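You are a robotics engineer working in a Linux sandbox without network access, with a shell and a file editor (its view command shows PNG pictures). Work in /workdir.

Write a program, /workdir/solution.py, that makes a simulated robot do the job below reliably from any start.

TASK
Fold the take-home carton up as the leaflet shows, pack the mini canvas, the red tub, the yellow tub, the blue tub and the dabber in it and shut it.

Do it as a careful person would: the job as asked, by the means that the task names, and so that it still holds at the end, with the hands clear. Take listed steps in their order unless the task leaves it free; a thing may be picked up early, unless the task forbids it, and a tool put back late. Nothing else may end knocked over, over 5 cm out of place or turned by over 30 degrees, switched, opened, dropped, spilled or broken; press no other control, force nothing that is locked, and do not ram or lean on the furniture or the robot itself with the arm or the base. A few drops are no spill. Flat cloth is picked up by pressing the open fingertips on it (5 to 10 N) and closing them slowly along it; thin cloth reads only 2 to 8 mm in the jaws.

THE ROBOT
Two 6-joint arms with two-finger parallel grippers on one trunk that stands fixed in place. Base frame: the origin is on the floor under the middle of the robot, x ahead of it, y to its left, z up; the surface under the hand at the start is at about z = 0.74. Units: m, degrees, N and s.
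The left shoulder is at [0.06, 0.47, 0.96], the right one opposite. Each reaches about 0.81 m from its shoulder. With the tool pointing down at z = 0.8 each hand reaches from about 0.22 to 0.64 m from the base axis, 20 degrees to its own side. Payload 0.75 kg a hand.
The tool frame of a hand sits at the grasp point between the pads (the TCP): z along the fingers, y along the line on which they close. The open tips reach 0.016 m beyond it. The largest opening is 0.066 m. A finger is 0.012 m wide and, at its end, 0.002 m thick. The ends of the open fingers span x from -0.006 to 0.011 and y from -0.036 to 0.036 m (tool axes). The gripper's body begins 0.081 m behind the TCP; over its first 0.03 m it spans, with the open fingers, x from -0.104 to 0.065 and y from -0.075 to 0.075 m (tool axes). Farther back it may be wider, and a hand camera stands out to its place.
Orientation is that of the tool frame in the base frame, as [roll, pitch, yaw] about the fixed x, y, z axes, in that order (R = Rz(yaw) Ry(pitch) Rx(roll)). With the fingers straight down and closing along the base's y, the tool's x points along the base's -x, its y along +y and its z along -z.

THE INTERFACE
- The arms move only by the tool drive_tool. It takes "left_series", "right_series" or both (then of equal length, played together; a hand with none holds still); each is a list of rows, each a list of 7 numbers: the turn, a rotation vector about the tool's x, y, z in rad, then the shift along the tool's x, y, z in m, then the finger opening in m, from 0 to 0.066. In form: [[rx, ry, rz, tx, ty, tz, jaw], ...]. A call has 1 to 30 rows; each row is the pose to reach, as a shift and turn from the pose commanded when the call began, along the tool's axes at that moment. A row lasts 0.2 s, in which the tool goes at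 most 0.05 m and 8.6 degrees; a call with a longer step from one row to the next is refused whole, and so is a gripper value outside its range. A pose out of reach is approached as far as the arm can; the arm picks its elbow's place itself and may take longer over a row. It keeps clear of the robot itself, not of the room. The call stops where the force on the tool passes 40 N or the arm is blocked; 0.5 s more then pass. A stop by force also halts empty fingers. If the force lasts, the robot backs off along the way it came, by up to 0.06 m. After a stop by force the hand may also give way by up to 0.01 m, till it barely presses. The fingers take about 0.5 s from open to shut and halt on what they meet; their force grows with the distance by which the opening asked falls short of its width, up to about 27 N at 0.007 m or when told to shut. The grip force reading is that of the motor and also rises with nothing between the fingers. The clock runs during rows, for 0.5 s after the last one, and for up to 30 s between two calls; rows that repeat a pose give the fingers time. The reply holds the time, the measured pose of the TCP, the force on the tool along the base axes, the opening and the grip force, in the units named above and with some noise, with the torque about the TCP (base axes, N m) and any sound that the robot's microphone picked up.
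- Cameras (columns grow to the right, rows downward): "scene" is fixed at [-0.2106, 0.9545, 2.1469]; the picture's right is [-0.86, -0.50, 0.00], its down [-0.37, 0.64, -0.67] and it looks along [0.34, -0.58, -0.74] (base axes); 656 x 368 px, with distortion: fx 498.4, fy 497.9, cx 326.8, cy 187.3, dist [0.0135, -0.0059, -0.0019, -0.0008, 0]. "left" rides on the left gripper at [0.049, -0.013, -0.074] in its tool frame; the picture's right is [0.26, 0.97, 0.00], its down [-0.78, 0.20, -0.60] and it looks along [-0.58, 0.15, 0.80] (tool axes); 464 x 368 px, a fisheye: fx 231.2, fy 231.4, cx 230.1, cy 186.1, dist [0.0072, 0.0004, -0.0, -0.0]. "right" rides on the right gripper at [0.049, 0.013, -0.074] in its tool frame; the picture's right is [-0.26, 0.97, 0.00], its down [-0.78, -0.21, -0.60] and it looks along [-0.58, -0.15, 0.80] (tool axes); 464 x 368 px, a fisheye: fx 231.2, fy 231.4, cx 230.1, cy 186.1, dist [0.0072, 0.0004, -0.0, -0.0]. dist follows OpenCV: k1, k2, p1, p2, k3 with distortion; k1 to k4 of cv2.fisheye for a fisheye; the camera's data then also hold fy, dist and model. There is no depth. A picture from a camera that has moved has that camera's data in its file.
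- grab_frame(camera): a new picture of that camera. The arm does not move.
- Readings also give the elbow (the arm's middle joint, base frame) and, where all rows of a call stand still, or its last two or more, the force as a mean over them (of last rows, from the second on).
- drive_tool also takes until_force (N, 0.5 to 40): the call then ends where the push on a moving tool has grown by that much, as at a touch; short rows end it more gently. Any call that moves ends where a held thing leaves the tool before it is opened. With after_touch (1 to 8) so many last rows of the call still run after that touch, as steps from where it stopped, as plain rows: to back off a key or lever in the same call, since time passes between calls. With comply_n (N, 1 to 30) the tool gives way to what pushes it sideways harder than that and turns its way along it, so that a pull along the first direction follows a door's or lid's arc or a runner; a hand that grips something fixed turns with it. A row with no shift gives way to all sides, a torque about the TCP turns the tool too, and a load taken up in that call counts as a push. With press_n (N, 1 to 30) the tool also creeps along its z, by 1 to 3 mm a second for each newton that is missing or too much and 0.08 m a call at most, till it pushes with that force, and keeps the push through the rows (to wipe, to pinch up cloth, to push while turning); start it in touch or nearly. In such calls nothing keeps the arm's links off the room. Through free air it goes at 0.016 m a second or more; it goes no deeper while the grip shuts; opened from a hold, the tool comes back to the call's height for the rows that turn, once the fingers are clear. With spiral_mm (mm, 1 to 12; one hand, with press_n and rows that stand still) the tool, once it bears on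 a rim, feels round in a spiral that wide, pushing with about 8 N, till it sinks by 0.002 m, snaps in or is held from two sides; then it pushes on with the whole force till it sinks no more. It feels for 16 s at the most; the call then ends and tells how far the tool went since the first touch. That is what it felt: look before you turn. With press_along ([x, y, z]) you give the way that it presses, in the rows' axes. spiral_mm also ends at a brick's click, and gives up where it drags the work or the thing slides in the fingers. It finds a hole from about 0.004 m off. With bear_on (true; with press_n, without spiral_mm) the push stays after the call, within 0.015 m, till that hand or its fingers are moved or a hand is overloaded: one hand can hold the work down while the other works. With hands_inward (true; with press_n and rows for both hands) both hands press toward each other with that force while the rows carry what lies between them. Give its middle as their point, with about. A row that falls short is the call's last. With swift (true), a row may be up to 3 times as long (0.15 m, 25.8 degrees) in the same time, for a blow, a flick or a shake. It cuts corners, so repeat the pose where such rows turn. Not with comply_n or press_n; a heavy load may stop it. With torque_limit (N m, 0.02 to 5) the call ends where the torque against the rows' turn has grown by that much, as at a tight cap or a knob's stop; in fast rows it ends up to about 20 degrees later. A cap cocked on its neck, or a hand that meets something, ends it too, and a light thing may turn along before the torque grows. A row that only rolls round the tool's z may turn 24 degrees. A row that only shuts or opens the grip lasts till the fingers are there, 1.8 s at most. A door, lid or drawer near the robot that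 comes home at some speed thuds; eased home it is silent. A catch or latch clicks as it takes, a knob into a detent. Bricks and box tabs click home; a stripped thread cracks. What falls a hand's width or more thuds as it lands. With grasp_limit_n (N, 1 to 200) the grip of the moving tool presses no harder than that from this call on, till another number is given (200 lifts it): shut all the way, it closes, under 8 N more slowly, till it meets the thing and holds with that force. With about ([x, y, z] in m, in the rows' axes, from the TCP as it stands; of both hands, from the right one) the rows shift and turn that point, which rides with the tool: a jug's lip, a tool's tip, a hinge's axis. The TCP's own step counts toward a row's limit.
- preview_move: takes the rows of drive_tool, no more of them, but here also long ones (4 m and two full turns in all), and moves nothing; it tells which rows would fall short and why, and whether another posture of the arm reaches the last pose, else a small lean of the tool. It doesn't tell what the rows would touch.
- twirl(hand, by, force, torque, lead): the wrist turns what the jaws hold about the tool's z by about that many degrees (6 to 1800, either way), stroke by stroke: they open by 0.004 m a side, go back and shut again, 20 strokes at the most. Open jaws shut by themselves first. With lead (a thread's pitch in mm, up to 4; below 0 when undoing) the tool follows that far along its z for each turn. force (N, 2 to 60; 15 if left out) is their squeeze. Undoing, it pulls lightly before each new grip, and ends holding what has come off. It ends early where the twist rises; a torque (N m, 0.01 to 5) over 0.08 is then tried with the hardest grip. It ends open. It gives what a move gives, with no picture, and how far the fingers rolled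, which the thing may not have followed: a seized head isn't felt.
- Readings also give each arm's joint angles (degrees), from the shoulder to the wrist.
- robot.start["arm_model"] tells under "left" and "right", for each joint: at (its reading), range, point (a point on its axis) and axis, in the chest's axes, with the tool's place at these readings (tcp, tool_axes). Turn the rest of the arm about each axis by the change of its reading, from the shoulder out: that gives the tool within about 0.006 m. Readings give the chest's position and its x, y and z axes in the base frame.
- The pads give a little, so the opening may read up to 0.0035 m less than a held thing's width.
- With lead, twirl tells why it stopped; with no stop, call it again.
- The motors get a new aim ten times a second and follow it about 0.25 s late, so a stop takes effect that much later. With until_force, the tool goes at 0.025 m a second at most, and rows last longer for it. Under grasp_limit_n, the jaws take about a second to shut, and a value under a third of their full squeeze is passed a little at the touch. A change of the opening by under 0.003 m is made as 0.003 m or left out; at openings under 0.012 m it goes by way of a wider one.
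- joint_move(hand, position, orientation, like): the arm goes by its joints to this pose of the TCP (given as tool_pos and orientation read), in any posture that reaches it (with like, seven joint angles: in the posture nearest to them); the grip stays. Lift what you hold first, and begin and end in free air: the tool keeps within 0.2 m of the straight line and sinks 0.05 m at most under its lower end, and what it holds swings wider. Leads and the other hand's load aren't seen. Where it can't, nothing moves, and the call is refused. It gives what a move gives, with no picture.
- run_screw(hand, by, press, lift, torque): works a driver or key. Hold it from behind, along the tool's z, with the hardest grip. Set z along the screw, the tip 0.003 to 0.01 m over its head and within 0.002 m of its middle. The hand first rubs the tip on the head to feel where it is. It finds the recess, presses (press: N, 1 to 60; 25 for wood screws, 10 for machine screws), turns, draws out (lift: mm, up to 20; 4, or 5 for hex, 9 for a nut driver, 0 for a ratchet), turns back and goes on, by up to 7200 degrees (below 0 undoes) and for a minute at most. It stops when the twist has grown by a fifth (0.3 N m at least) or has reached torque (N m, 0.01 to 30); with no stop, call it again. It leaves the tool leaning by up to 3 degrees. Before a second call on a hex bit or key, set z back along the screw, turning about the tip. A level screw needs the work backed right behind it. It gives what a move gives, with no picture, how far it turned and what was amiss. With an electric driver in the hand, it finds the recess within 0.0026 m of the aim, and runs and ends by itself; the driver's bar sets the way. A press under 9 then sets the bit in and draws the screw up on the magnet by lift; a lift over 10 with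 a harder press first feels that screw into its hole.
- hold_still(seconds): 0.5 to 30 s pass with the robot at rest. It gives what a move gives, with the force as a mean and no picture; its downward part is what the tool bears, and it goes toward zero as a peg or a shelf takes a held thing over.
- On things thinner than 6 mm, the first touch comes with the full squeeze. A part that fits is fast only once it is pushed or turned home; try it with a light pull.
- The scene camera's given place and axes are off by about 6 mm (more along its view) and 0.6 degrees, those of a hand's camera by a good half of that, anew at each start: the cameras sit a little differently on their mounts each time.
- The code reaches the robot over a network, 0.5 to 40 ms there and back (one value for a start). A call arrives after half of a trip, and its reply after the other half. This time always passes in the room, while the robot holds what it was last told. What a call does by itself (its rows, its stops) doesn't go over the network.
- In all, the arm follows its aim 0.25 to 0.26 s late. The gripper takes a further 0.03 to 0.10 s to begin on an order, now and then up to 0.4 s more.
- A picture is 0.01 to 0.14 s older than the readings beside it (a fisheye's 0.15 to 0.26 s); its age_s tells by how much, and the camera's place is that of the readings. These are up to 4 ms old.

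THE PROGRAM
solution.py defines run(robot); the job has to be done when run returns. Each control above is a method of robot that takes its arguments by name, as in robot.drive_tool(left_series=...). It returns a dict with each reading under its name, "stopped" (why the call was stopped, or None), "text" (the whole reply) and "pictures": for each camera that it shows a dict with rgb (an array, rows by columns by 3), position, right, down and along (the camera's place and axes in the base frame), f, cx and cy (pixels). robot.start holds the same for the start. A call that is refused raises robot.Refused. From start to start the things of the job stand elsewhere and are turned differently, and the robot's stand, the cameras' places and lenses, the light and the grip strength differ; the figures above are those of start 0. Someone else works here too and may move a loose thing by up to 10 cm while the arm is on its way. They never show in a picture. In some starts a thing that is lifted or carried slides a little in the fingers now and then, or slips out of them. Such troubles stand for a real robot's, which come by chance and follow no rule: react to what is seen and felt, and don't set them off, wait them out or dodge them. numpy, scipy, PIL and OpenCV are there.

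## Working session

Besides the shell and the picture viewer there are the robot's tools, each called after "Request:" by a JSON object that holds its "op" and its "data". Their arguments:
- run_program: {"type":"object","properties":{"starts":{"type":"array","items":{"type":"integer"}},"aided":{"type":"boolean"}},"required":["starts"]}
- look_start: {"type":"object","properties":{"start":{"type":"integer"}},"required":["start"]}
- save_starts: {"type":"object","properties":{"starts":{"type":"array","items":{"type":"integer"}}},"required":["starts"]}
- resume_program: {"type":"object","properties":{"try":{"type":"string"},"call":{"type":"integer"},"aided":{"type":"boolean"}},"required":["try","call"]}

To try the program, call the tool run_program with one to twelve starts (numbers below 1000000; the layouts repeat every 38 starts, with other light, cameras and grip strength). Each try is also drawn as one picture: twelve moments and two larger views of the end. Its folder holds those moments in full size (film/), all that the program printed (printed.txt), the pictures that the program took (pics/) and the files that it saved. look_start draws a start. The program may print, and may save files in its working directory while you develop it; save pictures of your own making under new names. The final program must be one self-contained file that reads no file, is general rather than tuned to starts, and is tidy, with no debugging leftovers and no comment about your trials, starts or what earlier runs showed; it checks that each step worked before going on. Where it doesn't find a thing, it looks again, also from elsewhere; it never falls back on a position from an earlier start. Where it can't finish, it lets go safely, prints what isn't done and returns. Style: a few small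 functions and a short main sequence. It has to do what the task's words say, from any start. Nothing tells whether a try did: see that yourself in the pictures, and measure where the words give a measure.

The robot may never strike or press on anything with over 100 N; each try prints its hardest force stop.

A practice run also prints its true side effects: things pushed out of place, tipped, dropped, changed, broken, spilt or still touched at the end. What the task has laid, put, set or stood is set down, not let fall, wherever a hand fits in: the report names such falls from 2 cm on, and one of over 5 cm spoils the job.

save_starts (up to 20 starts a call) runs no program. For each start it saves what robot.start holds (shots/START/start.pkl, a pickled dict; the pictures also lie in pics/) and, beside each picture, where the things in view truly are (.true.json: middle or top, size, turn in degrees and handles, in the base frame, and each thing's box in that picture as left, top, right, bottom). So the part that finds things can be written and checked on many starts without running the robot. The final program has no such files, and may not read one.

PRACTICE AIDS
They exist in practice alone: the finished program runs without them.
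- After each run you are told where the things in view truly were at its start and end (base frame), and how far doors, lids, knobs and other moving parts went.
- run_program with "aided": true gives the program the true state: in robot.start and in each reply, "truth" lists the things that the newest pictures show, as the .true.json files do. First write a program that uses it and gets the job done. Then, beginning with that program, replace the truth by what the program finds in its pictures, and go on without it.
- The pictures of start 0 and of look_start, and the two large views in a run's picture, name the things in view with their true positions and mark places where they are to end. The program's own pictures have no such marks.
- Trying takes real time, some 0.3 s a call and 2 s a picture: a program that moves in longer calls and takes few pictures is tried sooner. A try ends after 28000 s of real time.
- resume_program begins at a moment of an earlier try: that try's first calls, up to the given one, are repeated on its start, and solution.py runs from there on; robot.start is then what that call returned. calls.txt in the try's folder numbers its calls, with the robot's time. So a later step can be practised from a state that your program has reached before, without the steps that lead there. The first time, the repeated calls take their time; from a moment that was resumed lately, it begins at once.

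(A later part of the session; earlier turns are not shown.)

```bash
cd /workdir; cat sim/sim.py | cut -c1-260; cat sim/go.py | cut -c1-220
```

```text
"""Local stand-in for the robot and the carton (development only)."""
import mujoco, numpy as np, cv2, copy, pickle
from scipy.spatial.transform import Rotation as Rot, Slerp
import types
K=types.ModuleType('K')
for f in ('core0','cam0','model0','kin0'): exec(open('/workdir/dev/'+f+'.py').read(),K.__dict__)
pose,inv,apply,rot,HANDS=K.pose,K.inv,K.apply,K.rot,K.HANDS
S=lambda a:' '.join('%.6g'%x for x in np.ravel(a))
def quat(R): return Rot.from_matrix(R).as_quat()[[3,0,1,2]]
NAME={'sideL':'left side','sideR':'right side','fearL':'left front ear','fearR':'right front ear','bearL':'left back ear','bearR':'right back ear','front':'front wall','top':'wall top','inner':'inner wall','back':'back wall','lid':'lid','flap':'lid flap','wing
LEN={'side':187,'fear':43,'bear':43,'fron':187,'top':180,'inne':180,'back':184,'lid':173,'flap':163,'wing':171}
DEF=dict(mu_f=1.1,mu_t=.7,mu_c=.4,My=.0035,ear=4.3,limit=178,neg=-60,setk=.52,kp=[58,175,150,60,37,10.4],fr=[.2,2.6,1.3,.6,.25,.13],sag=.76,off=0.,edge=.28,C=(.40,-.08,0.),seed=0,items=None,boards=None)
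LIM=np.array([[-175,175],[-104,70],[2,178],[-175,175],[-105,126],[-175,175]])
def xml(P):
    A=[];B=[];act=[];eq=[];ex=[]
    for s,n in((1,'p'),(-1,'m')):
        v=[(x,s*y,z) for z,xs,ys in((16,(-1.2,8.6),(0,2.2)),(-60,(-27.5,24.5),(7,33))) for x in xs for y in ys]
        A.append(f'<mesh name="f{n}" vertex="{S(np.array(v)/1000)}"/>')
    for h in HANDS:
        ct,ca=(2,1|4|8) if h=='left' else (4,1|2|8)
        def g(name,body,rgb='.25 .25 .28',mu=.5): return f'<geom name="{h}:{name}" {body} contype="{ct}" conaffinity="{ca}" rgba="{rgb} 1" priority="2" friction="{mu} .002 .0001" mass="0"/>'
        def box(name,x,y,z,rgb='.3 .3 .33'):
            b=np.array([x,y,z])/1000; return g(name,f'type="box" pos="{S(b.mean(1))}" size="{S(abs(b[:,1]-b[:,0])/2)}"',rgb)
        I=lambda m,p='0 0 0',i=1e-3:f'<inertial pos="{p}" mass="{m}" diaginertia="{i} {i} {i}"/>'
        def J(i,ax): return f'<joint name="{h}{i}" axis="{ax}" damping="{P["kp"][i]*.1}" armature="{[.1,.395,.383,.14,.02,.01][i]}" frictionloss="{P["fr"][i]}" solreffriction=".004 1" solimpfriction=".99 .999 .001"/>'
        col='.45 .2 .2' if h=='right' else '.2 .25 .5'
        fing=''.join(f'<body name="{h}f{n}" gravcomp="1">{I(.05,i=1e-5)}<joint name="{h}f{n}" type="slide" axis="0 {s} 0" range="-.0005 .0331" armature=".2" damping="150"/>{g("finger"+n,f"""type="mesh" mesh="f{n}" """,col,P["mu_f"])}{box("root"+n,(-25,22),(s*7
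        B.append(f'''<body pos="{S(K.SHOULDER[h])}" gravcomp="1">{I(.5)}{J(0,"0 0 1")}
<body gravcomp="1">{I(.8,".02 0 .2",.007)}{J(1,"0 1 0")}{g("upper",'type="capsule" size=".028" fromto="0 0 0 0 0 .3"')}
<body pos=".06 0 .3" gravcomp="1">{I(.3,".1 0 0")}{J(2,"0 1 0")}{g("fore",'type="capsule" size=".028" fromto="0 0 0 .3 0 0"')}
<body pos=".2 0 0" gravcomp="1">{I(.4,".05 0 0")}{J(3,"1 0 0")}
<body pos=".1 0 0" gravcomp="1">{I(.12,".04 0 0",1e-4)}{J(4,"0 1 0")}
<body gravcomp="1">{I(.6,".1 0 0")}{J(5,"1 0 0")}
<body name="{h}" pos="{K.HAND} 0 0" quat="{S(quat(K.TOOL))}">
{box("rail",(-20,20),(-75,75),(-103,-81))}{box("motor",(-35,15),(-16,16),(-140,-95))}{box("housing",(-104,-45),(-28,28),(-142,-98))}{box("fisheye",(20,65),(-28,28),(-99,-76),".1 .4 .1")}
{g("wrist",'type="capsule" size=".03" fromto="0 0 -.14 0 0 -.2"')}{fing}</body></body></body></body></body></body></body>''')
        act+= [f'<position joint="{h}{i}" kp="{P["kp"][i]}"/>' for i in range(6)]+[f'<position joint="{h}fp" kp="15400" forcelimited="true" forcerange="-54 54"/>']
        eq.append(f'<joint joint1="{h}fp" joint2="{h}fm" solref=".004 1" solimp=".999 .9999 .001"/>')
    def panel(n):
        par,hp,ax,o=K.PANELS[n]
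        if n=='inner': polys=[np.array([(-89.7,-151.5),(89.7,-151.5),(86.6,-196.1),(-86.6,-196.1)])/1000]
        else: polys=[o]
        t=f'<body name="{n}" '+(f'pos="{P["C"][0]} {P["C"][1]} .74" quat="{S(quat(rot([0,0,1],P["C"][2])))}"><freejoint name="base"/>' if par is None else
           f'><joint name="{n}" pos="{S(hp)}" axis="{S(ax)}" range="{P["neg"]} {100 if n in("top","inner") and P.get("stiff_top") else P["limit"]}" armature="3e-5" damping=".004" stiffness="1" frictionloss="{.012*LEN[n[:4]]/187}" solreflimit=".004 1" solimplim
        for k,o in enumerate(polys):
            A.append(f'<mesh name="{n}{k}" vertex="{S([(x,y,z) for x,y in o for z in (0,K.CARD)])}"/>')
            t+=f'<geom name="{n}" type="mesh" mesh="{n}{k}" density="170" contype="1" conaffinity="15" rgba=".95 .93 .88 1" friction="{P["mu_c"]} .002 .0001"/>'
        return t+''.join(panel(c) for c,p in K.PANELS.items() if p[0]==n)+'</body>'
    B.append(panel('base'))
    for a,b in(('front','inner'),('base','top')): ex.append(f'<exclude body1="{a}" body2="{b}"/>')
    for name,(x,y,yaw) in (P['items'] or {}).items():
        sh='type="cylinder" size=".018 .01"' if 'tub' in name else 'type="box" size=".035 .025 .008"' if 'canvas' in name else 'type="box" size=".045 .0085 .0085"'
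        B.append(f'<body name="{name}" pos="{x} {y} .7565" quat="{S(quat(rot([0,0,1],yaw)))}"><freejoint/><geom name="{name}" {sh} mass=".02" contype="1" conaffinity="15" rgba=".8 .5 .1 1" friction=".5"/></body>')
    W=''.join(f'<geom name="board{k}" type="box" size=".045 .12 .003" pos="{x} {y} .743" quat="{S(quat(rot([0,0,1],yaw)))}" contype="8" conaffinity="7" rgba=".5 .3 .15 1"/>' for k,(x,y,yaw) in enumerate(P['boards'] or []))
    return f'''<mujoco><option timestep=".002" cone="elliptic" impratio="10" integrator="implicitfast" noslip_iterations="0"><flag multiccd="enable"/></option>
<default><geom solref=".008 1" solimp=".995 .999 .0005" condim="3"/></default><asset>{"".join(A)}</asset><worldbody>
<geom name="table" type="box" pos="{P["edge"]+.5} 0 .72" size=".5 .8 .02" contype="8" conaffinity="7" priority="1" friction="{P["mu_t"]} .002 .0001" rgba=".5 .65 .58 1"/>
<geom name="platform" type="box" pos="0 0 .79" size=".18 .6 .04" contype="8" conaffinity="7" rgba=".35 .35 .35 1"/>{W}
{"".join(B)}</worldbody><contact>{"".join(ex)}</contact><equality>{"".join(eq)}</equality><actuator>{"".join(act)}</actuator></mujoco>'''
class Refused(Exception): pass
class Sim:
    Refused=Refused; is_sim=True
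    def __init__(s,**kw):
        s.P=P={**DEF,**kw}; s.m=m=mujoco.MjModel.from_xml_string(xml(P)); s.d=d=mujoco.MjData(m)
        s.rng=np.random.default_rng(P['seed'])
        s.off={h:s.rng.normal(size=6)*[.35,.35,.5,1.2,1.2,1.2]*P['off'] for h in HANDS}
        s.qa={h:m.joint(h+'0').qposadr[0] for h in HANDS}; s.va={h:m.joint(h+'0').dofadr[0] for h in HANDS}; s.ua={'left':0,'right':7}
        s.names=[n for n in K.PANELS if n!='base']; s.ca=np.array([m.joint(n).qposadr[0] for n in s.names]); s.cj=np.array([m.joint(n).id for n in s.names])
        s.My=np.array([P['My']*LEN[n[:4]]/187*(P['ear'] if 'ear' in n else 1) for n in s.names])
        s.hi=np.full(14,14.); s.rest=np.zeros(14); s.latched=False
        s.cmd={};s.q={};s.jaw={};s.limit={h:27. for h in HANDS}
        for h,p in(('left',[.33,.11,.98]),('right',[.40,-.23,.98])): s.place(h,pose(K.down(),p),.066)
        s.queue=[]; s.hits={}; s.frames=[]; s.watch=None; s.peak=0
        s.crease(); mujoco.mj_forward(m,d); s.wait(.1); s.start=s.reply(None)
    def place(s,h,T,jaw):
        q=K.solve(h,T)[0]; s.cmd[h]=T; s.q[h]=q; s.jaw[h]=jaw; a=s.qa[h]
        s.d.qpos[a:a+6]=s.mj(h,q); s.d.qpos[a+6:a+8]=jaw/2; s.d.ctrl[s.ua[h]:s.ua[h]+7]=[*s.mj(h,q),jaw/2]; s.queue=[]
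    def setfold(s,ang):
        for n,a in ang.items():
            i=s.names.index(n); s.d.qpos[s.ca[i]]=np.radians(a); s.rest[i]=a; s.hi[i]=a/.6+14; s.rest[i]=min(a,46) if a==90 else a
        s.crease(); mujoco.mj_forward(s.m,s.d)
    def mj(s,h,q): return np.radians(q+s.off[h]-[0,0,90,0,0,0])
    def joints(s,h): return np.degrees(s.d.qpos[s.qa[h]:s.qa[h]+6])-s.off[h]+[0,0,90,0,0,0]
    def ang(s): return dict(zip(s.names,np.degrees(s.d.qpos[s.ca])))
    def crease(s):
        th=np.degrees(s.d.qpos[s.ca]); k=s.P['setk']
        s.rest=np.maximum(s.rest,np.where(th>s.rest,.6*(th-14),-99)); s.rest=np.minimum(s.rest,np.where(th>0,th+12+.2*th,np.where(th<-14,.6*(th+14),th+14)))
        stiff=s.My*57.3; rest=s.rest.copy()
        i=[s.names.index(n) for n in('front','top','inner')]
        if not s.latched and abs(th[i[0]]-90)<6 and abs(th[i].sum()-270)<3 and abs(th[i[0]]+th[i[1]]-180)<20: s.latched=True; s.click=True
        if s.latched: rest[i]=90; stiff[i]=[10,3,3]
        s.m.jnt_stiffness[s.cj]=stiff; s.m.qpos_spring[s.ca]=np.radians(rest)
    def body(s,n): b=s.d.body(n); return pose(b.xmat.reshape(3,3),b.xpos)
    def wrench(s,h):
        q=s.joints(h); T,P,A=K.chain(h,q); J=np.vstack([np.cross(A,T[:3,3]-P).T,A.T]); u=s.ua[h]
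        tau=s.d.actuator_force[u:u+6]+s.d.qfrc_applied[s.va[h]:s.va[h]+6]*.5-np.array(s.P['kp'])*.1*s.d.qvel[s.va[h]:s.va[h]+6]
        W=np.diag([1,1,1,.02,.02,.02]); Jt=J.T@W
        return -W@np.linalg.solve(Jt.T@Jt+2e-3*np.eye(6),Jt.T@tau)
    def contacts(s):
        out={}; f=np.zeros(6)
        for i,c in enumerate(s.d.contact):
            mujoco.mj_contactForce(s.m,s.d,i,f); a,b=s.m.geom(c.geom1).name,s.m.geom(c.geom2).name
            F=c.frame.reshape(3,3).T@f[:3]
            if ':' in b and ':' not in a: a,b,F=b,a,-F
            out[a,b]=out.get((a,b),0)+F
        return out
    def touch(s):
        R=s.body('base')[:3,:3]
        return ' '.join(f'{a[0]+a[a.index(":"):] if ":" in a else a}>{b}{(R.T@F).round(0).astype(int).tolist()}'.replace(', ',',').replace('finger','') for (a,b),F in s.contacts().items() if np.linalg.norm(F)>.6 and 'table' not in (a,b) or (':' in a and np.lin
    def tick(s):
        """0.02 s"""
        s.queue.append({h:np.r_[s.mj(h,s.q[h]),s.jaw[h]/2-(.004 if s.jaw[h]<=0 else 0)] for h in HANDS})
        if len(s.queue)>7:
            c=s.queue.pop(0)
            for h in HANDS:
                u=s.ua[h]; s.d.ctrl[u:u+7]=c[h]; s.m.actuator_forcerange[u+6]=[-2*s.limit[h]-.1,54]
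                s.d.qfrc_applied[s.va[h]+1]=s.P['sag']
        for k in range(2): s.crease(); mujoco.mj_step(s.m,s.d,5)
        s.n=getattr(s,'n',0)+1
        if s.n%5==0:
            for (a,b),F in s.contacts().items():
                if ':' in a and ('finger' not in a or ':' in b or b=='platform'): s.hits[a,b]=max(s.hits.get((a,b),0),round(np.linalg.norm(F),1))
            if s.watch: s.watch(s)
    def wait(s,t):
        for _ in range(round(t/.02)): s.tick()
    def truth(s):
        C=s.body('base'); out=[dict(name='take-home carton',centre=apply(C,[0,0,.0014]).round(3).tolist(),yaw=round(float(np.degrees(np.arctan2(C[1,0],C[0,0])))),tilt=round(float(np.degrees(np.arccos(min(1,C[2,2]))))))]
        return out+[dict(name='take-home carton '+NAME[n],now=round(float(a),1)) for n,a in s.ang().items()]
    def reply(s,stopped,text=''):
        r=dict(stopped=stopped,text=text,clock=round(s.d.time,2),pictures={},truth=s.truth())
        if getattr(s,'click',False): r['text']+='\nsound: a click'; s.click=False
        for h in HANDS:
            q=s.joints(h); T=K.chain(h,q)[0]; w=s.wrench(h); a=s.qa[h]; qq=q*([-1,1,1,-1,1,-1] if h=='left' else 1)
            r.update({h+'_tool_pos':T[:3,3].round(4).tolist(),h+'_orientation':Rot.from_matrix(T[:3,:3]).as_euler('xyz',degrees=True).round(1).tolist(),h+'_wrist_force':w[:3].round(1).tolist(),h+'_ft_torque':w[3:].round(2).tolist(),
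              h+'_finger_gap':round(max(0,s.d.qpos[a+6]+s.d.qpos[a+7]),4),h+'_grasp_force':round(max(0,-s.d.actuator_force[s.ua[h]+6]/2),1),h+'_joint angles':np.insert(qq,2,0).round(1).tolist()})
        return r
    def ik(s,h,T):
        q,L=K.solve(h,T,s.q[h]); bad=(q<LIM[:,0])|(q>LIM[:,1])
        if L>.604: return None,'too far'
        if bad.any(): return None,f'joint {bad.argmax()} at its end {q.round(0)}'
        if abs(q-s.q[h]).max()>25: return None,f'posture {s.q[h].round(0)} {q.round(0)}'
        return q,''
    def drive_tool(s,left_series=None,right_series=None,until_force=None,grasp_limit_n=None,swift=False,**kw):
        assert not kw,kw
        ser={h:np.array(x) for h,x in(('left',left_series),('right',right_series)) if x is not None}; n=len(next(iter(ser.values())))
        if not 1<=n<=30 or any(len(x)!=n for x in ser.values()): raise Refused('rows')
        path={h:[s.cmd[h]]+[s.cmd[h]@pose(Rot.from_rotvec(r[:3]).as_matrix(),r[3:6]) for r in x] for h,x in ser.items()}
        k=3 if swift else 1
        for h,P in path.items():
            if (ser[h][:,6]<0).any() or (ser[h][:,6]>.066).any(): raise Refused('jaw')
            for a,b in zip(P,P[1:]):
                D=inv(a)@b; rv=np.degrees(Rot.from_matrix(D[:3,:3]).as_rotvec())
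                if np.linalg.norm(D[:3,3])>.05*k or np.linalg.norm(rv)>(24 if np.linalg.norm(rv[:2])<.01 else 8.6*k): raise Refused(f'long step {D[:3,3]} {rv}')
            if grasp_limit_n: s.limit[h]=min(27.,grasp_limit_n)
        F0={h:s.wrench(h)[:3] for h in ser}; stopped=None; text=''
        for i in range(n):
            D={h:inv(P[i])@P[i+1] for h,P in path.items()}; steps=10
            if until_force: steps=max(10,int(max(np.linalg.norm(x[:3,3]) for x in D.values())/.025/.02))
            j0=dict(s.jaw); rv={h:Rot.from_matrix(x[:3,:3]).as_rotvec() for h,x in D.items()}
            for t in np.arange(1,steps+1)/steps:
                for h in ser:
                    T=path[h][i]@pose(Rot.from_rotvec(rv[h]*t).as_matrix(),D[h][:3,3]*t); q,why=s.ik(h,T)
                    if q is None:
                        text=text or f'{h} hand out of reach: row {i+1} {why}'
                        q=s.q[h]+np.clip(np.clip(K.solve(h,T,s.q[h])[0],LIM[:,0],LIM[:,1])-s.q[h],-3,3)
                    s.q[h]=q; s.cmd[h]=T; s.jaw[h]=ser[h][i,6]
                s.tick()
                if s.n%2==0:
                    for h in ser:
                        F=s.wrench(h)[:3]; d=path[h][i+1][:3,3]-path[h][i][:3,3]; s.peak=max(s.peak,np.linalg.norm(F))
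                        if np.linalg.norm(F)>40 and np.linalg.norm(F)>np.linalg.norm(F0[h]): stopped='force'
                        if until_force and np.linalg.norm(d)>1e-6 and -(F-F0[h])@d/np.linalg.norm(d)>until_force: stopped='touch'
                if stopped: break
            if stopped: break
            if all(np.allclose(x,np.eye(4),atol=1e-7) for x in D.values()) and any(j0[h]!=s.jaw[h] for h in ser): s.wait(.4)
        if stopped:
            for h in ser: s.q[h]=s.joints(h); s.cmd[h]=K.chain(h,s.q[h])[0]
        s.wait(.5); return s.reply(stopped,text)
    def hold_still(s,seconds): s.wait(seconds); return s.reply(None)
    def picture(s,h):
        if not hasattr(Sim,'PIC'):
            Sim.PIC=pickle.load(open('/workdir/shots/3/start.pkl','rb'))['pictures']; x,y=np.meshgrid(np.arange(464),np.arange(368))
            Sim.RAY={k:K.Cam(Sim.PIC[k]).ray(np.c_[x.ravel(),y.ravel()]) for k in HANDS}
        sg=1 if h=='left' else -1
        M=pose(Rot.from_matrix(np.array([[.26*sg,.97,0],[-.78,.205*sg,-.6],[-.58,.15*sg,.8]]).T).as_matrix(),[.049,-.013*sg,-.074])
        E=s.body(h)@M; rays=Sim.RAY[h]@E[:3,:3].T; gid,dist,nrm=s.cast(E[:3,3],rays,(h+':fisheye',h+':rail','platform'))
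        im=s.m.geom_rgba[gid,:3].copy(); im[gid<0]=.6
        for i in np.unique(gid[gid>=0]):
            n=s.m.geom(i).name; j=np.flatnonzero(gid==i)
            if ':' in n: im[j]=.17
            if n in K.PANELS:
                F=s.body(n); p=apply(inv(F),E[:3,3]+rays[j]*dist[j,None]); im[j[abs(nrm[j]@F[:3,2])<.5]]=[.4,.3,.2]
                if n=='base':
                    for o in K.SLOTS: im[j[K.inside(o,p[:,:2])]]=[.3,.38,.35]
                else:
                    _,hp,ax,_=K.PANELS[n]; im[j[abs((p-hp)@np.cross(ax,[0,0,1]))<.001]]*=.88
        im=(im*(.6+.38*abs(nrm@K.unit([.3,.2,.9])))[:,None]).reshape(368,464,3)*255
        im=(cv2.GaussianBlur(im,(0,0),.8)+s.rng.normal(size=im.shape)*2).clip(0,255).astype(np.uint8)
        E=K.chain(h,s.joints(h))[0]@M
        return dict(Sim.PIC[h],rgb=im,position=E[:3,3],right=E[:3,0],down=E[:3,1],along=E[:3,2])
    def grab_frame(s,camera): return dict(s.reply(None),pictures={camera:s.picture(camera)})
    def state(s):
        keep={k:copy.deepcopy(v) for k,v in s.__dict__.items() if k not in('m','d','watch','frames')}
        return keep,s.d.qpos.copy(),s.d.qvel.copy(),s.d.ctrl.copy(),s.d.time
    def restore(s,st):
        s.__dict__.update(copy.deepcopy(st[0])); s.d.qpos[:],s.d.qvel[:],s.d.ctrl[:],s.d.time=st[1:]; s.crease(); mujoco.mj_forward(s.m,s.d)
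    def hulls(s):
        from scipy.spatial import ConvexHull
        H=[]; ring=np.c_[np.cos(np.arange(12)*np.pi/6),np.sin(np.arange(12)*np.pi/6)]
        for i in range(s.m.ngeom):
            t,z=s.m.geom_type[i],s.m.geom_size[i]
            if t==7: k=s.m.geom_dataid[i]; v=s.m.mesh_vert[s.m.mesh_vertadr[k]:][:s.m.mesh_vertnum[k]]
            elif t==6: v=np.array([(a,b,c) for a in(-1,1) for b in(-1,1) for c in(-1,1)])*z
            else: v=np.array([(*(r*z[0]*k),e*(z[1]+(z[0]*l if t==3 else 0))) for r in ring for e in(-1,1) for k,l in(((1,0),(.6,.8)) if t==3 else((1,0),))])
            H.append(np.unique(ConvexHull(v).equations.round(6),axis=0))
        return H
    def cast(s,eye,rays,hide=('platform',)):
        if not hasattr(Sim,'H') or len(Sim.H)!=s.m.ngeom: Sim.H=s.hulls()
        n=len(rays); gid=np.full(n,-1); dist=np.full(n,9.); nrm=np.zeros((n,3))
        for i,E in enumerate(Sim.H):
            if any(k in s.m.geom(i).name for k in hide): continue
            c=s.d.geom_xpos[i]-eye; R=s.d.geom_xmat[i].reshape(3,3); b=rays@c
            j=np.flatnonzero(c@c-b*b<s.m.geom_rbound[i]**2); N=E[:,:3]@R.T
            den=rays[j]@N.T; den[den==0]=1e-12; t=(N@c-E[:,3])/den
            tin=np.where(den<0,t,-9); k=tin.argmax(1); tin=tin.max(1); ok=(tin<np.where(den>0,t,9).min(1))&(tin>0)&(tin<dist[j])
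            j=j[ok]; gid[j]=i; dist[j]=tin[ok]; nrm[j]=N[k[ok]]
        return gid,dist,nrm
    def view(s,az=200,el=30,at=(0,0,30),width=.5,size=(320,240),tag=''):
        C=s.body('base'); c=C[:3,3]+np.array(at)/1000; d=-rot([0,0,1],az)@rot([0,1,0],-el)@[1,0,0]
        r=K.unit(np.cross(d,[0,0,1])); dn=np.cross(d,r); W,H=size; D=1.2
        x,y=np.meshgrid(np.arange(W)-W/2,np.arange(H)-H/2); rays=d*D+(x[...,None]*r+y[...,None]*dn)*width/W
        rays=(rays/np.linalg.norm(rays,axis=-1,keepdims=True)).reshape(-1,3)
        gid,dist,nrm=s.cast(c-d*D,rays,('platform','upper'))
        im=(s.m.geom_rgba[gid,:3]*(.55+.3*abs(nrm@K.unit([.3,.5,.8]))+.25*abs(nrm@d))[:,None]).clip(0,1); im[gid<0]=.85
        im=im.reshape(H,W,3); G=gid.reshape(H,W); e=(G!=np.roll(G,1,0))|(G!=np.roll(G,1,1)); im[e]*=.55
        im=np.ascontiguousarray((im[...,::-1]*255).astype(np.uint8)); cv2.putText(im,tag,(3,12),0,.42,(0,0,200),1)
        s.frames.append(im); return im
    def sheet(s,cols=4,fn='/workdir/scratch/a.png'):
        ims=list(s.frames)
        while len(ims)%cols: ims.append(ims[0]*0)
        cv2.imwrite(fn,np.vstack([np.hstack(ims[i:i+cols]) for i in range(0,len(ims),cols)]))
if __name__=='__main__':
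    import time; t=time.time(); s=Sim(); print(time.time()-t, s.m.body_subtreemass[s.m.body('base').id]); t=time.time(); s.wait(2); print(time.time()-t)
    print(s.reply(None)); t=time.time(); s.view(width=.9); s.setfold({n:90 for n in s.names if n not in('lid',)}); s.view(az=-60,width=.9); print(time.time()-t); s.wait(1); print(s.ang(),s.touch()); s.view(az=-60); s.sheet(3)
"""python3 sim/go.py file.py ['kw=..'] : runs main() of dev/file in the local model"""
import sys,time as _t; sys.path.insert(0,'/workdir/sim')
from sim import *
PARTS=('geo1','cam0','model0','kin0','track0','rig1')
def load(files,**kw):
    ns={}; fold=kw.pop('fold',None); opts=kw.pop('opts',{})
    s=Sim(**kw)
    if fold: s.setfold(fold); s.wait(.1)
    s.start=s.reply(None); s.start['pictures']={h:s.picture(h) for h in HANDS}; ns['SIM']=s; ns['OPT']=opts
    for f in [*PARTS,'lab1',*files]:
        fn='/workdir/dev/'+f.replace('.py','')+'.py'; exec(compile(open(fn).read(),fn,'exec'),ns)
    class T:
        sleep=staticmethod(s.wait)
    ns['time']=T
    return s,ns
if __name__=='__main__':
    kw=eval('dict(%s)'%(sys.argv[2] if len(sys.argv)>2 else '')); cols=kw.pop('cols',4); t=_t.time()
    s,ns=load(sys.argv[1].split(','),**kw); ns['run'](s)
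    if s.frames: s.sheet(cols)
    print('wall',round(_t.time()-t,1),'peak',round(s.peak))
```

```bash
cd /workdir; for r in runs/020_start15 runs/021_start15 runs/022_start15 runs/019_start19; do echo == $r; cut -c1-200 $r/log.txt | grep -v "^ see" | head -60; done; cut -c1-200 runs/023_start18/log.txt | grep -v "^ see"
```

```text
== runs/020_start15
plan from 20 d 7 b 14.6 top 68
#47 pressed t=42.6 | r [-114 -38  4] e[-1 -3 0] F[-4 -5 25] gap 57.0/0 | sideL=20 | [0.43, -0.072, 0.741] 3.0 0
#48 squeezed t=43.5 | r [-110 -38  4] e[-0 -3 0] F[-7 -9 27] gap 50.5/10 | sideL=21 | [0.429, -0.072, 0.741] 3.0 0
   !! stopped in row 6 (right hand): the force on the tool passed its limit at 40 N (the readings are from after the stop); the commanded pose is now the measured one ['stopped in row 6 (right hand): 
#49 roll t=45.1 | r [-111 -38  8] e[0 0 0] F[3 4 3] gap 54.0/0 | sideL=20 | [0.432, -0.07, 0.741] 3.0 0
#50 roll t=47.0 | r [-108 -39  18] e[-1 -1 -1] F[-12 -11 33] gap 45.6/11 | sideL=48 | [0.435, -0.069, 0.741] 3.0 0
   !! stopped (right hand): the force on the tool passed its limit at 40 N (the readings are from after the stop); the commanded pose is now the measured one ['stopped (right hand): the force on the t
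#51 held t=47.5 | r [-108 -39  18] e[-1 -1 -1] F[-0 -0 0] gap 45.9/12 | sideL=47 | [0.435, -0.069, 0.742] 3.0 0
#52 top t=47.5 | r [-108 -38  20] e[-1 -1 -1] F[-0 -0 0] gap 45.9/12 | sideL=47 | [0.435, -0.069, 0.742] 3.0 0
#54 free t=50.0 | r [-120 -30  44] e[3 4 34] F[6 5 -5] gap 65.9/0 | sideL=21 | [0.44, -0.068, 0.742] 4.0 0
== mark 54 stroke
plan from 21 d 7 b 16.0 top 69
#58 pressed t=53.9 | r [-109 -31  9] e[2 2 5] F[-0 -0 4] gap 57.8/0 | sideL=10 | [0.438, -0.07, 0.749] 4.0 5
#59 squeezed t=54.9 | r [-115 -32  4] e[-5 -2 1] F[-5 -2 6] gap 43.5/0 | back=3 sideL=9 | [0.439, -0.071, 0.756] 5.0 9
#60 roll t=56.6 | r [-112 -32  10] e[-3 -1 -1] F[-7 -8 16] gap 39.2/0 | sideL=14 | [0.441, -0.071, 0.742] 5.0 0
#61 roll t=58.4 | r [-105 -27  16] e[0 4 -3] F[-10 -7 19] gap 37.5/0 | sideL=16 | [0.444, -0.07, 0.742] 5.0 0
#62 top t=58.4 | r [-105 -28  17] e[0 4 -3] F[-10 -7 19] gap 37.5/0 | sideL=16 | [0.444, -0.07, 0.742] 5.0 0
#64 free t=60.8 | r [-121 -24  31] e[8 4 21] F[6 4 -4] gap 65.9/0 | sideL=16 | [0.456, -0.074, 0.742] 6.0 0
== mark 64 stroke
plan from 17 d 7 b 12.0 top 65
#68 pressed t=64.5 | r [-113 -37  4] e[1 -0 0] F[-6 -7 21] gap 57.2/0 | sideL=16 | [0.456, -0.073, 0.741] 6.0 0
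#69 squeezed t=65.4 | r [-111 -36  4] e[-0 -0 0] F[-7 -5 24] gap 52.4/12 | sideL=17 | [0.456, -0.073, 0.741] 6.0 0
#70 roll t=67.1 | r [-109 -37  12] e[0 -0 0] F[-10 -10 35] gap 50.8/12 | sideL=38 | [0.456, -0.072, 0.741] 6.0 0
   !! stopped in row 4 (right hand): the force on the tool passed its limit at 40 N (the readings are from after the stop); the commanded pose is now the measured one ['stopped in row 4 (right hand): 
#71 roll t=68.3 | r [-110 -38  17] e[0 0 0] F[6 3 4] gap 57.8/0 | sideL=22 | [0.46, -0.07, 0.741] 5.0 0
#72 top t=68.3 | r [-109 -37  19] e[0 0 0] F[6 3 4] gap 57.8/0 | sideL=22 | [0.46, -0.07, 0.741] 5.0 0
#74 free t=70.4 | r [-121 -39  8] e[1 -4 -2] F[7 4 -4] gap 65.9/0 | sideL=22 | [0.463, -0.07, 0.742] 6.0 0
== mark 74 stroke
plan from 22 d 7 b 16.1 top 70
#78 pressed t=73.9 | r [-114 -34  4] e[-1 1 1] F[-6 -5 24] gap 55.9/0 | sideL=22 | [0.463, -0.069, 0.741] 6.0 0
#79 squeezed t=74.8 | r [-111 -34  4] e[-1 2 1] F[-4 -5 23] gap 48.3/12 | sideL=22 | [0.463, -0.069, 0.741] 6.0 0
#80 roll t=76.5 | r [-109 -34  11] e[-1 1 0] F[-10 -7 32] gap 45.6/11 | sideL=43 | [0.463, -0.069, 0.741] 6.0 0
#81 roll t=78.3 | r [-104 -34  19] e[-3 2 -0] F[-17 -13 34] gap 41.0/12 | sideL=68 | [0.463, -0.069, 0.741] 6.0 0
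#82 top t=78.3 | r [-105 -34  20] e[-3 2 -0] F[-17 -13 34] gap 41.0/12 | sideL=68 | [0.463, -0.069, 0.741] 6.0 0
#84 free t=80.8 | r [-124 -37  10] e[-0 -1 0] F[7 5 -4] gap 65.6/0 | sideL=32 | [0.469, -0.067, 0.742] 6.0 0
== mark 84 stroke
plan from 32 d 19.0 b 24.2 top 94
#88 pressed t=84.3 | r [-102 -32  4] e[2 3 1] F[-6 -5 20] gap 64.8/0 | sideL=32 | [0.469, -0.067, 0.741] 6.0 0
#89 squeezed t=85.2 | r [-96 -32  4] e[4 3 1] F[-3 -4 19] gap 52.9/6 | sideL=45 | [0.468, -0.067, 0.741] 6.0 0
#90 roll t=86.9 | r [-90 -33 11] e[6 3 -1] F[-4 -4 24] gap 43.5/1 | sideL=75 | [0.468, -0.067, 0.741] 6.0 0
#91 roll t=89.2 | r [-81 -32 15] e[6 3 -3] F[-6 -3 26] gap 29.4/0 | sideL=110 | [0.468, -0.067, 0.741] 6.0 0
#92 top t=89.2 | r [-81 -32 15] e[6 3 -3] F[-6 -3 26] gap 29.4/0 | sideL=110 | [0.468, -0.067, 0.741] 6.0 0
#94 free t=91.7 | r [-106 -35  10] e[2 -0 1] F[8 5 -5] gap 65.9/0 | sideL=58 | [0.47, -0.067, 0.741] 6.0 0
== mark 94 stroke
== mark 94 end
== runs/021_start15
 stance sideL right along -50 lean -18 side 1 score 12.2
 stance sideL left along 70 lean 30 side 1 score 12.7
   !! stopped in row 3 (left hand): the force on the tool passed its limit at 40 N (the readings are from after the stop); the commanded pose is now the measured one ['stopped in row 3 (left hand): th
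#103 lay t=100.2 | r [-95 -47 31] e[0 0 0] F[4 3 -1] gap 41.3/0 | l [-4 69 7] e[0 0 0] F[0 -1 -0] gap 0.0/0 | sideL=63 | [0.474, -0.07, 0.742] 7.0 0
#106 laid t=102.0 | r [-79 -48 78] e[-4 -2 -1] F[8 5 -4] gap 38.9/0 | sideL=59 | [0.475, -0.068, 0.741] 8.0 0
== mark 106 laid
 stance sideL right along -93.3 lean 0 side 1 score 14.8
#112 fearL t=107.2 | r [-118 -121  33] e[2 2 6] F[-11 -9 10] gap 58.6/0 | l [-3 69 7] e[0 2 1] F[3 -0 20] gap 0.0/0 | sideL=95 fearL=23 | [0.475, -0.067, 0.741] 8.0 0
#114 fearL t=108.5 | r [-101 -116  34] e[11 -23  7] F[-18 -24 25] gap 57.8/0 | l [-2 69 7] e[4 6 2] F[0 5 24] gap 0.0/0 | front=-12 top=8 inner=2 back=2 sideL=118 fearL=24 bearR=2 | [0.478, -0.063, 0.
#116 fearL t=109.5 | r [-99 -122  32] e[15 -4 5] F[-3 -26 22] gap 59.7/0 | l [-2 67 7] e[25 28 2] F[-2 12 25] gap 0.0/0 | front=-13 top=6 inner=4 back=3 sideL=120 fearL=24 bearL=-3 bearR=2 | [0.489, -
#118 fearL t=110.7 | r [-93 -121  30] e[12 -14  2] F[-1 -13  6] gap 32.4/0 | l [-1 67 7] e[23 28 2] F[5 6 23] gap 0.0/0 | front=-4 inner=2 sideL=116 fearL=11 | [0.486, -0.042, 0.743] -2.0 1
#120 eared t=112.2 | r [-106 -121  49] e[-15  2 -12] F[3  9 -18] gap 61.0/1 | front=-4 back=2 sideL=116 fearL=11 bearL=-2 bearR=2 | [0.472, -0.063, 0.753] 0.0 5
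== mark 120 fearL
== mark 121 end
== runs/022_start15
 stance sideL right along -50 lean -18 side 1 score 12.2
 stance sideL left along 70 lean 30 side 1 score 12.7
#98 holding t=96.8 | l [-0 67 7] e[0 -0 1] F[-5 8 21] gap 0.0/20 | sideL=58 | [0.471, -0.068, 0.741] 7.0 0
#103 lay t=100.0 | r [-85 -48 35] e[-0 -4 -4] F[-9 -4 1] gap 41.6/1 | l [-0 67 7] e[0 -1 1] F[-6 12 25] gap 0.0/20 | sideL=75 | [0.471, -0.069, 0.741] 7.0 0
#105 lay t=101.6 | r [-62 -47 37] e[1 -3 -3] F[-13 -5  2] gap 39.7/2 | l [-0 67 7] e[1 -1 1] F[-1 9 25] gap 0.0/20 | sideL=108 | [0.471, -0.069, 0.741] 7.0 0
#107 lay t=102.7 | r [-48 -47 29] e[-1 -3 -2] F[-11 -5  5] gap 39.7/2 | l [-0 67 7] e[1 -1 1] F[-3 9 24] gap 0.0/19 | sideL=134 | [0.471, -0.069, 0.741] 7.0 0
#109 lay t=104.4 | r [-41 -47 22] e[-3 -3 5] F[-17 -10 22] gap 42.4/6 | l [-1 67 6] e[1 -1 1] F[-4 11 26] gap 0.0/19 | sideL=149 fearL=-32 bearL=-32 | [0.472, -0.069, 0.741] 7.0 0
#111 lay t=105.1 | r [-37 -47 15] e[-1 -3 4] F[-19 -15 28] gap 42.9/8 | l [-0 67 6] e[1 -1 1] F[-6 10 25] gap 0.0/19 | sideL=161 fearL=-77 bearL=-77 | [0.472, -0.069, 0.741] 7.0 0
#114 laid t=106.7 | r [-74 -50 74] e[-2 -4 -4] F[8 5 -5] gap 40.2/0 | sideL=84 fearL=-38 bearL=-38 | [0.472, -0.069, 0.741] 7.0 0
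== mark 114 laid
#116 later t=111.6 | r [-75 -50 75] e[-3 -5 -4] F[7 4 -4] gap 40.2/0 | sideL=83 fearL=-38 bearL=-38 | [0.472, -0.069, 0.741] 7.0 0
== mark 116 end
== runs/019_start19
{'S': 17, 'N': 22}
== mark 2 come
#8 pressed t=7.1 | r [-116 -32  1] e[-1 -2 -0] F[-1 -2 34] gap 61.7/0 | | [0.436, -0.06, 0.741] -1.0 0
  tips [-5.6  2.1 -0.1] [56.   1.2 -2.9]
#10 squeezed t=8.5 | r [-113 -32  1] e[-1 -2 -0] F[-5 -8 31] gap 53.6/15 | | [0.436, -0.06, 0.741] -1.0 0
#11 roll t=9.4 | r [-113 -32  4] e[-1 -2 0] F[-5 -7 27] gap 53.3/14 | sideL=6 | [0.436, -0.06, 0.741] -1.0 0
#12 roll t=10.9 | r [-115 -32  6] e[-2 -2 -0] F[-6 -10 27] gap 48.0/14 | sideL=11 | [0.437, -0.06, 0.741] -1.0 0
#13 roll t=11.9 | r [-113 -33  8] e[-0 -2 -1] F[-6 -10 27] gap 44.3/0 | | [0.437, -0.06, 0.741] -1.0 0
#16 free t=14.1 | r [-118 -28  16] e[4 2 6] F[6 8 -3] gap 66.0/0 | | [0.44, -0.059, 0.742] 0.0 0
== mark 16 stroke
#22 pressed t=19.6 | r [-118 -30  1] e[-3 -0 -0] F[-6 -8 34] gap 62.0/0 | | [0.44, -0.059, 0.741] 0.0 0
  tips [-4.4 -0.2 -0.1] [57.6  0.5 -2.8]
#24 squeezed t=21.2 | r [-114 -30  2] e[-1 -0 0] F[-6 -6 37] gap 52.4/16 | | [0.44, -0.059, 0.741] 0.0 0
#25 roll t=22.1 | r [-114 -30  4] e[-2 -0 0] F[-5 -7 30] gap 52.1/16 | sideL=5 | [0.44, -0.059, 0.741] 0.0 0
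#26 roll t=23.2 | r [-113 -30  6] e[-1 -1 -0] F[-6 -9 30] gap 51.8/15 | sideL=12 | [0.44, -0.059, 0.741] 0.0 0
#27 roll t=24.1 | r [-112 -31  9] e[-1 -1 -1] F[-10 -10 32] gap 51.5/14 | sideL=20 | [0.44, -0.059, 0.741] 0.0 0
   !! stopped in row 2 (right hand): the force on the tool passed its limit at 44 N (the readings are from after the stop); the commanded pose is now the measured one ['stopped in row 2 (right hand): 
#30 free t=25.9 | r [-116 -30  8] e[2 -1 -2] F[5 8 -4] gap 66.0/0 | sideL=3 | [0.441, -0.059, 0.741] 0.0 0
== mark 30 stroke
   !! stopped in row 3 (right hand): the force on the tool passed its limit at 40 N (the readings are from after the stop); the commanded pose is now the measured one ['stopped in row 3 (right hand): 
#35 pressed t=30.8 | r [-117 -30  1] e[0 0 0] F[3 3 0] gap 61.7/0 | sideL=3 | [0.442, -0.059, 0.741] 0.0 0
  tips [-6.1 -0.2  0. ] [55.6  1.2 -2.9]
#37 squeezed t=32.1 | r [-113 -30  1] e[-3 -0 -0] F[-5 -5 31] gap 53.3/15 | sideL=3 | [0.44, -0.059, 0.741] 0.0 0
#38 roll t=33.3 | r [-113 -30  3] e[-3 -0 -0] F[-6 -8 30] gap 53.0/14 | sideL=8 | [0.44, -0.059, 0.741] 0.0 0
#39 roll t=34.3 | r [-112 -31  6] e[-2 -1 -0] F[-6 -8 31] gap 52.7/14 | sideL=15 | [0.44, -0.059, 0.741] 0.0 0
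#40 roll t=35.7 | r [-114 -31  8] e[-3 -1 -1] F[-7 -9 33] gap 47.1/3 | sideL=21 | [0.442, -0.059, 0.741] 0.0 0
#43 free t=38.0 | r [-121 -32  10] e[1 -3 0] F[6 7 -4] gap 66.0/0 | sideL=5 | [0.445, -0.059, 0.741] 0.0 0
== mark 43 stroke
== mark 43 end
 stance sideL right along -60 lean 0 tilt 0 side 1 score 9.1
#8 pried t=11.7 | r [-120 -59  18] e[2 1 1] F[6 5 -4] gap 66.1/0 | sideL=21 | [0.382, -0.071, 0.742] 7.0 0
 stance sideR right along -60 lean 0 tilt 0 side -1 score 8.2
#15 pried t=21.7 | r [116 -50 19] e[-4 9 3] F[-10 -6  2] gap 65.8/0 | | [0.38, -0.07, 0.742] 6.0 0
#20 pried t=30.0 | r [119 -59 19] e[1 0 3] F[-9 -5 1] gap 66.1/0 | | [0.38, -0.07, 0.742] 6.0 0
#24 pried t=37.5 | r [118 -60 16] e[-2 -0 -0] F[-8 -5 2] gap 66.1/0 | | [0.378, -0.07, 0.742] 6.0 0
#29 pried t=45.7 | r [120 -56 18] e[0 1 2] F[-6 -4 1] gap 65.8/0 | | [0.376, -0.07, 0.742] 5.0 0
Traceback (most recent call last):
  File "solution.py", line 495, in run
    try: main(g)
         ~~~~^^^
  File "solution.py", line 731, in main
    for n in ('sideL','sideR'): assert pry(g,n,HANDS,[-60,-30,30,60])
                                       ~~~^^^^^^^^^^^^^^^^^^^^^^^^^^^
AssertionError

== mark 29 end
```

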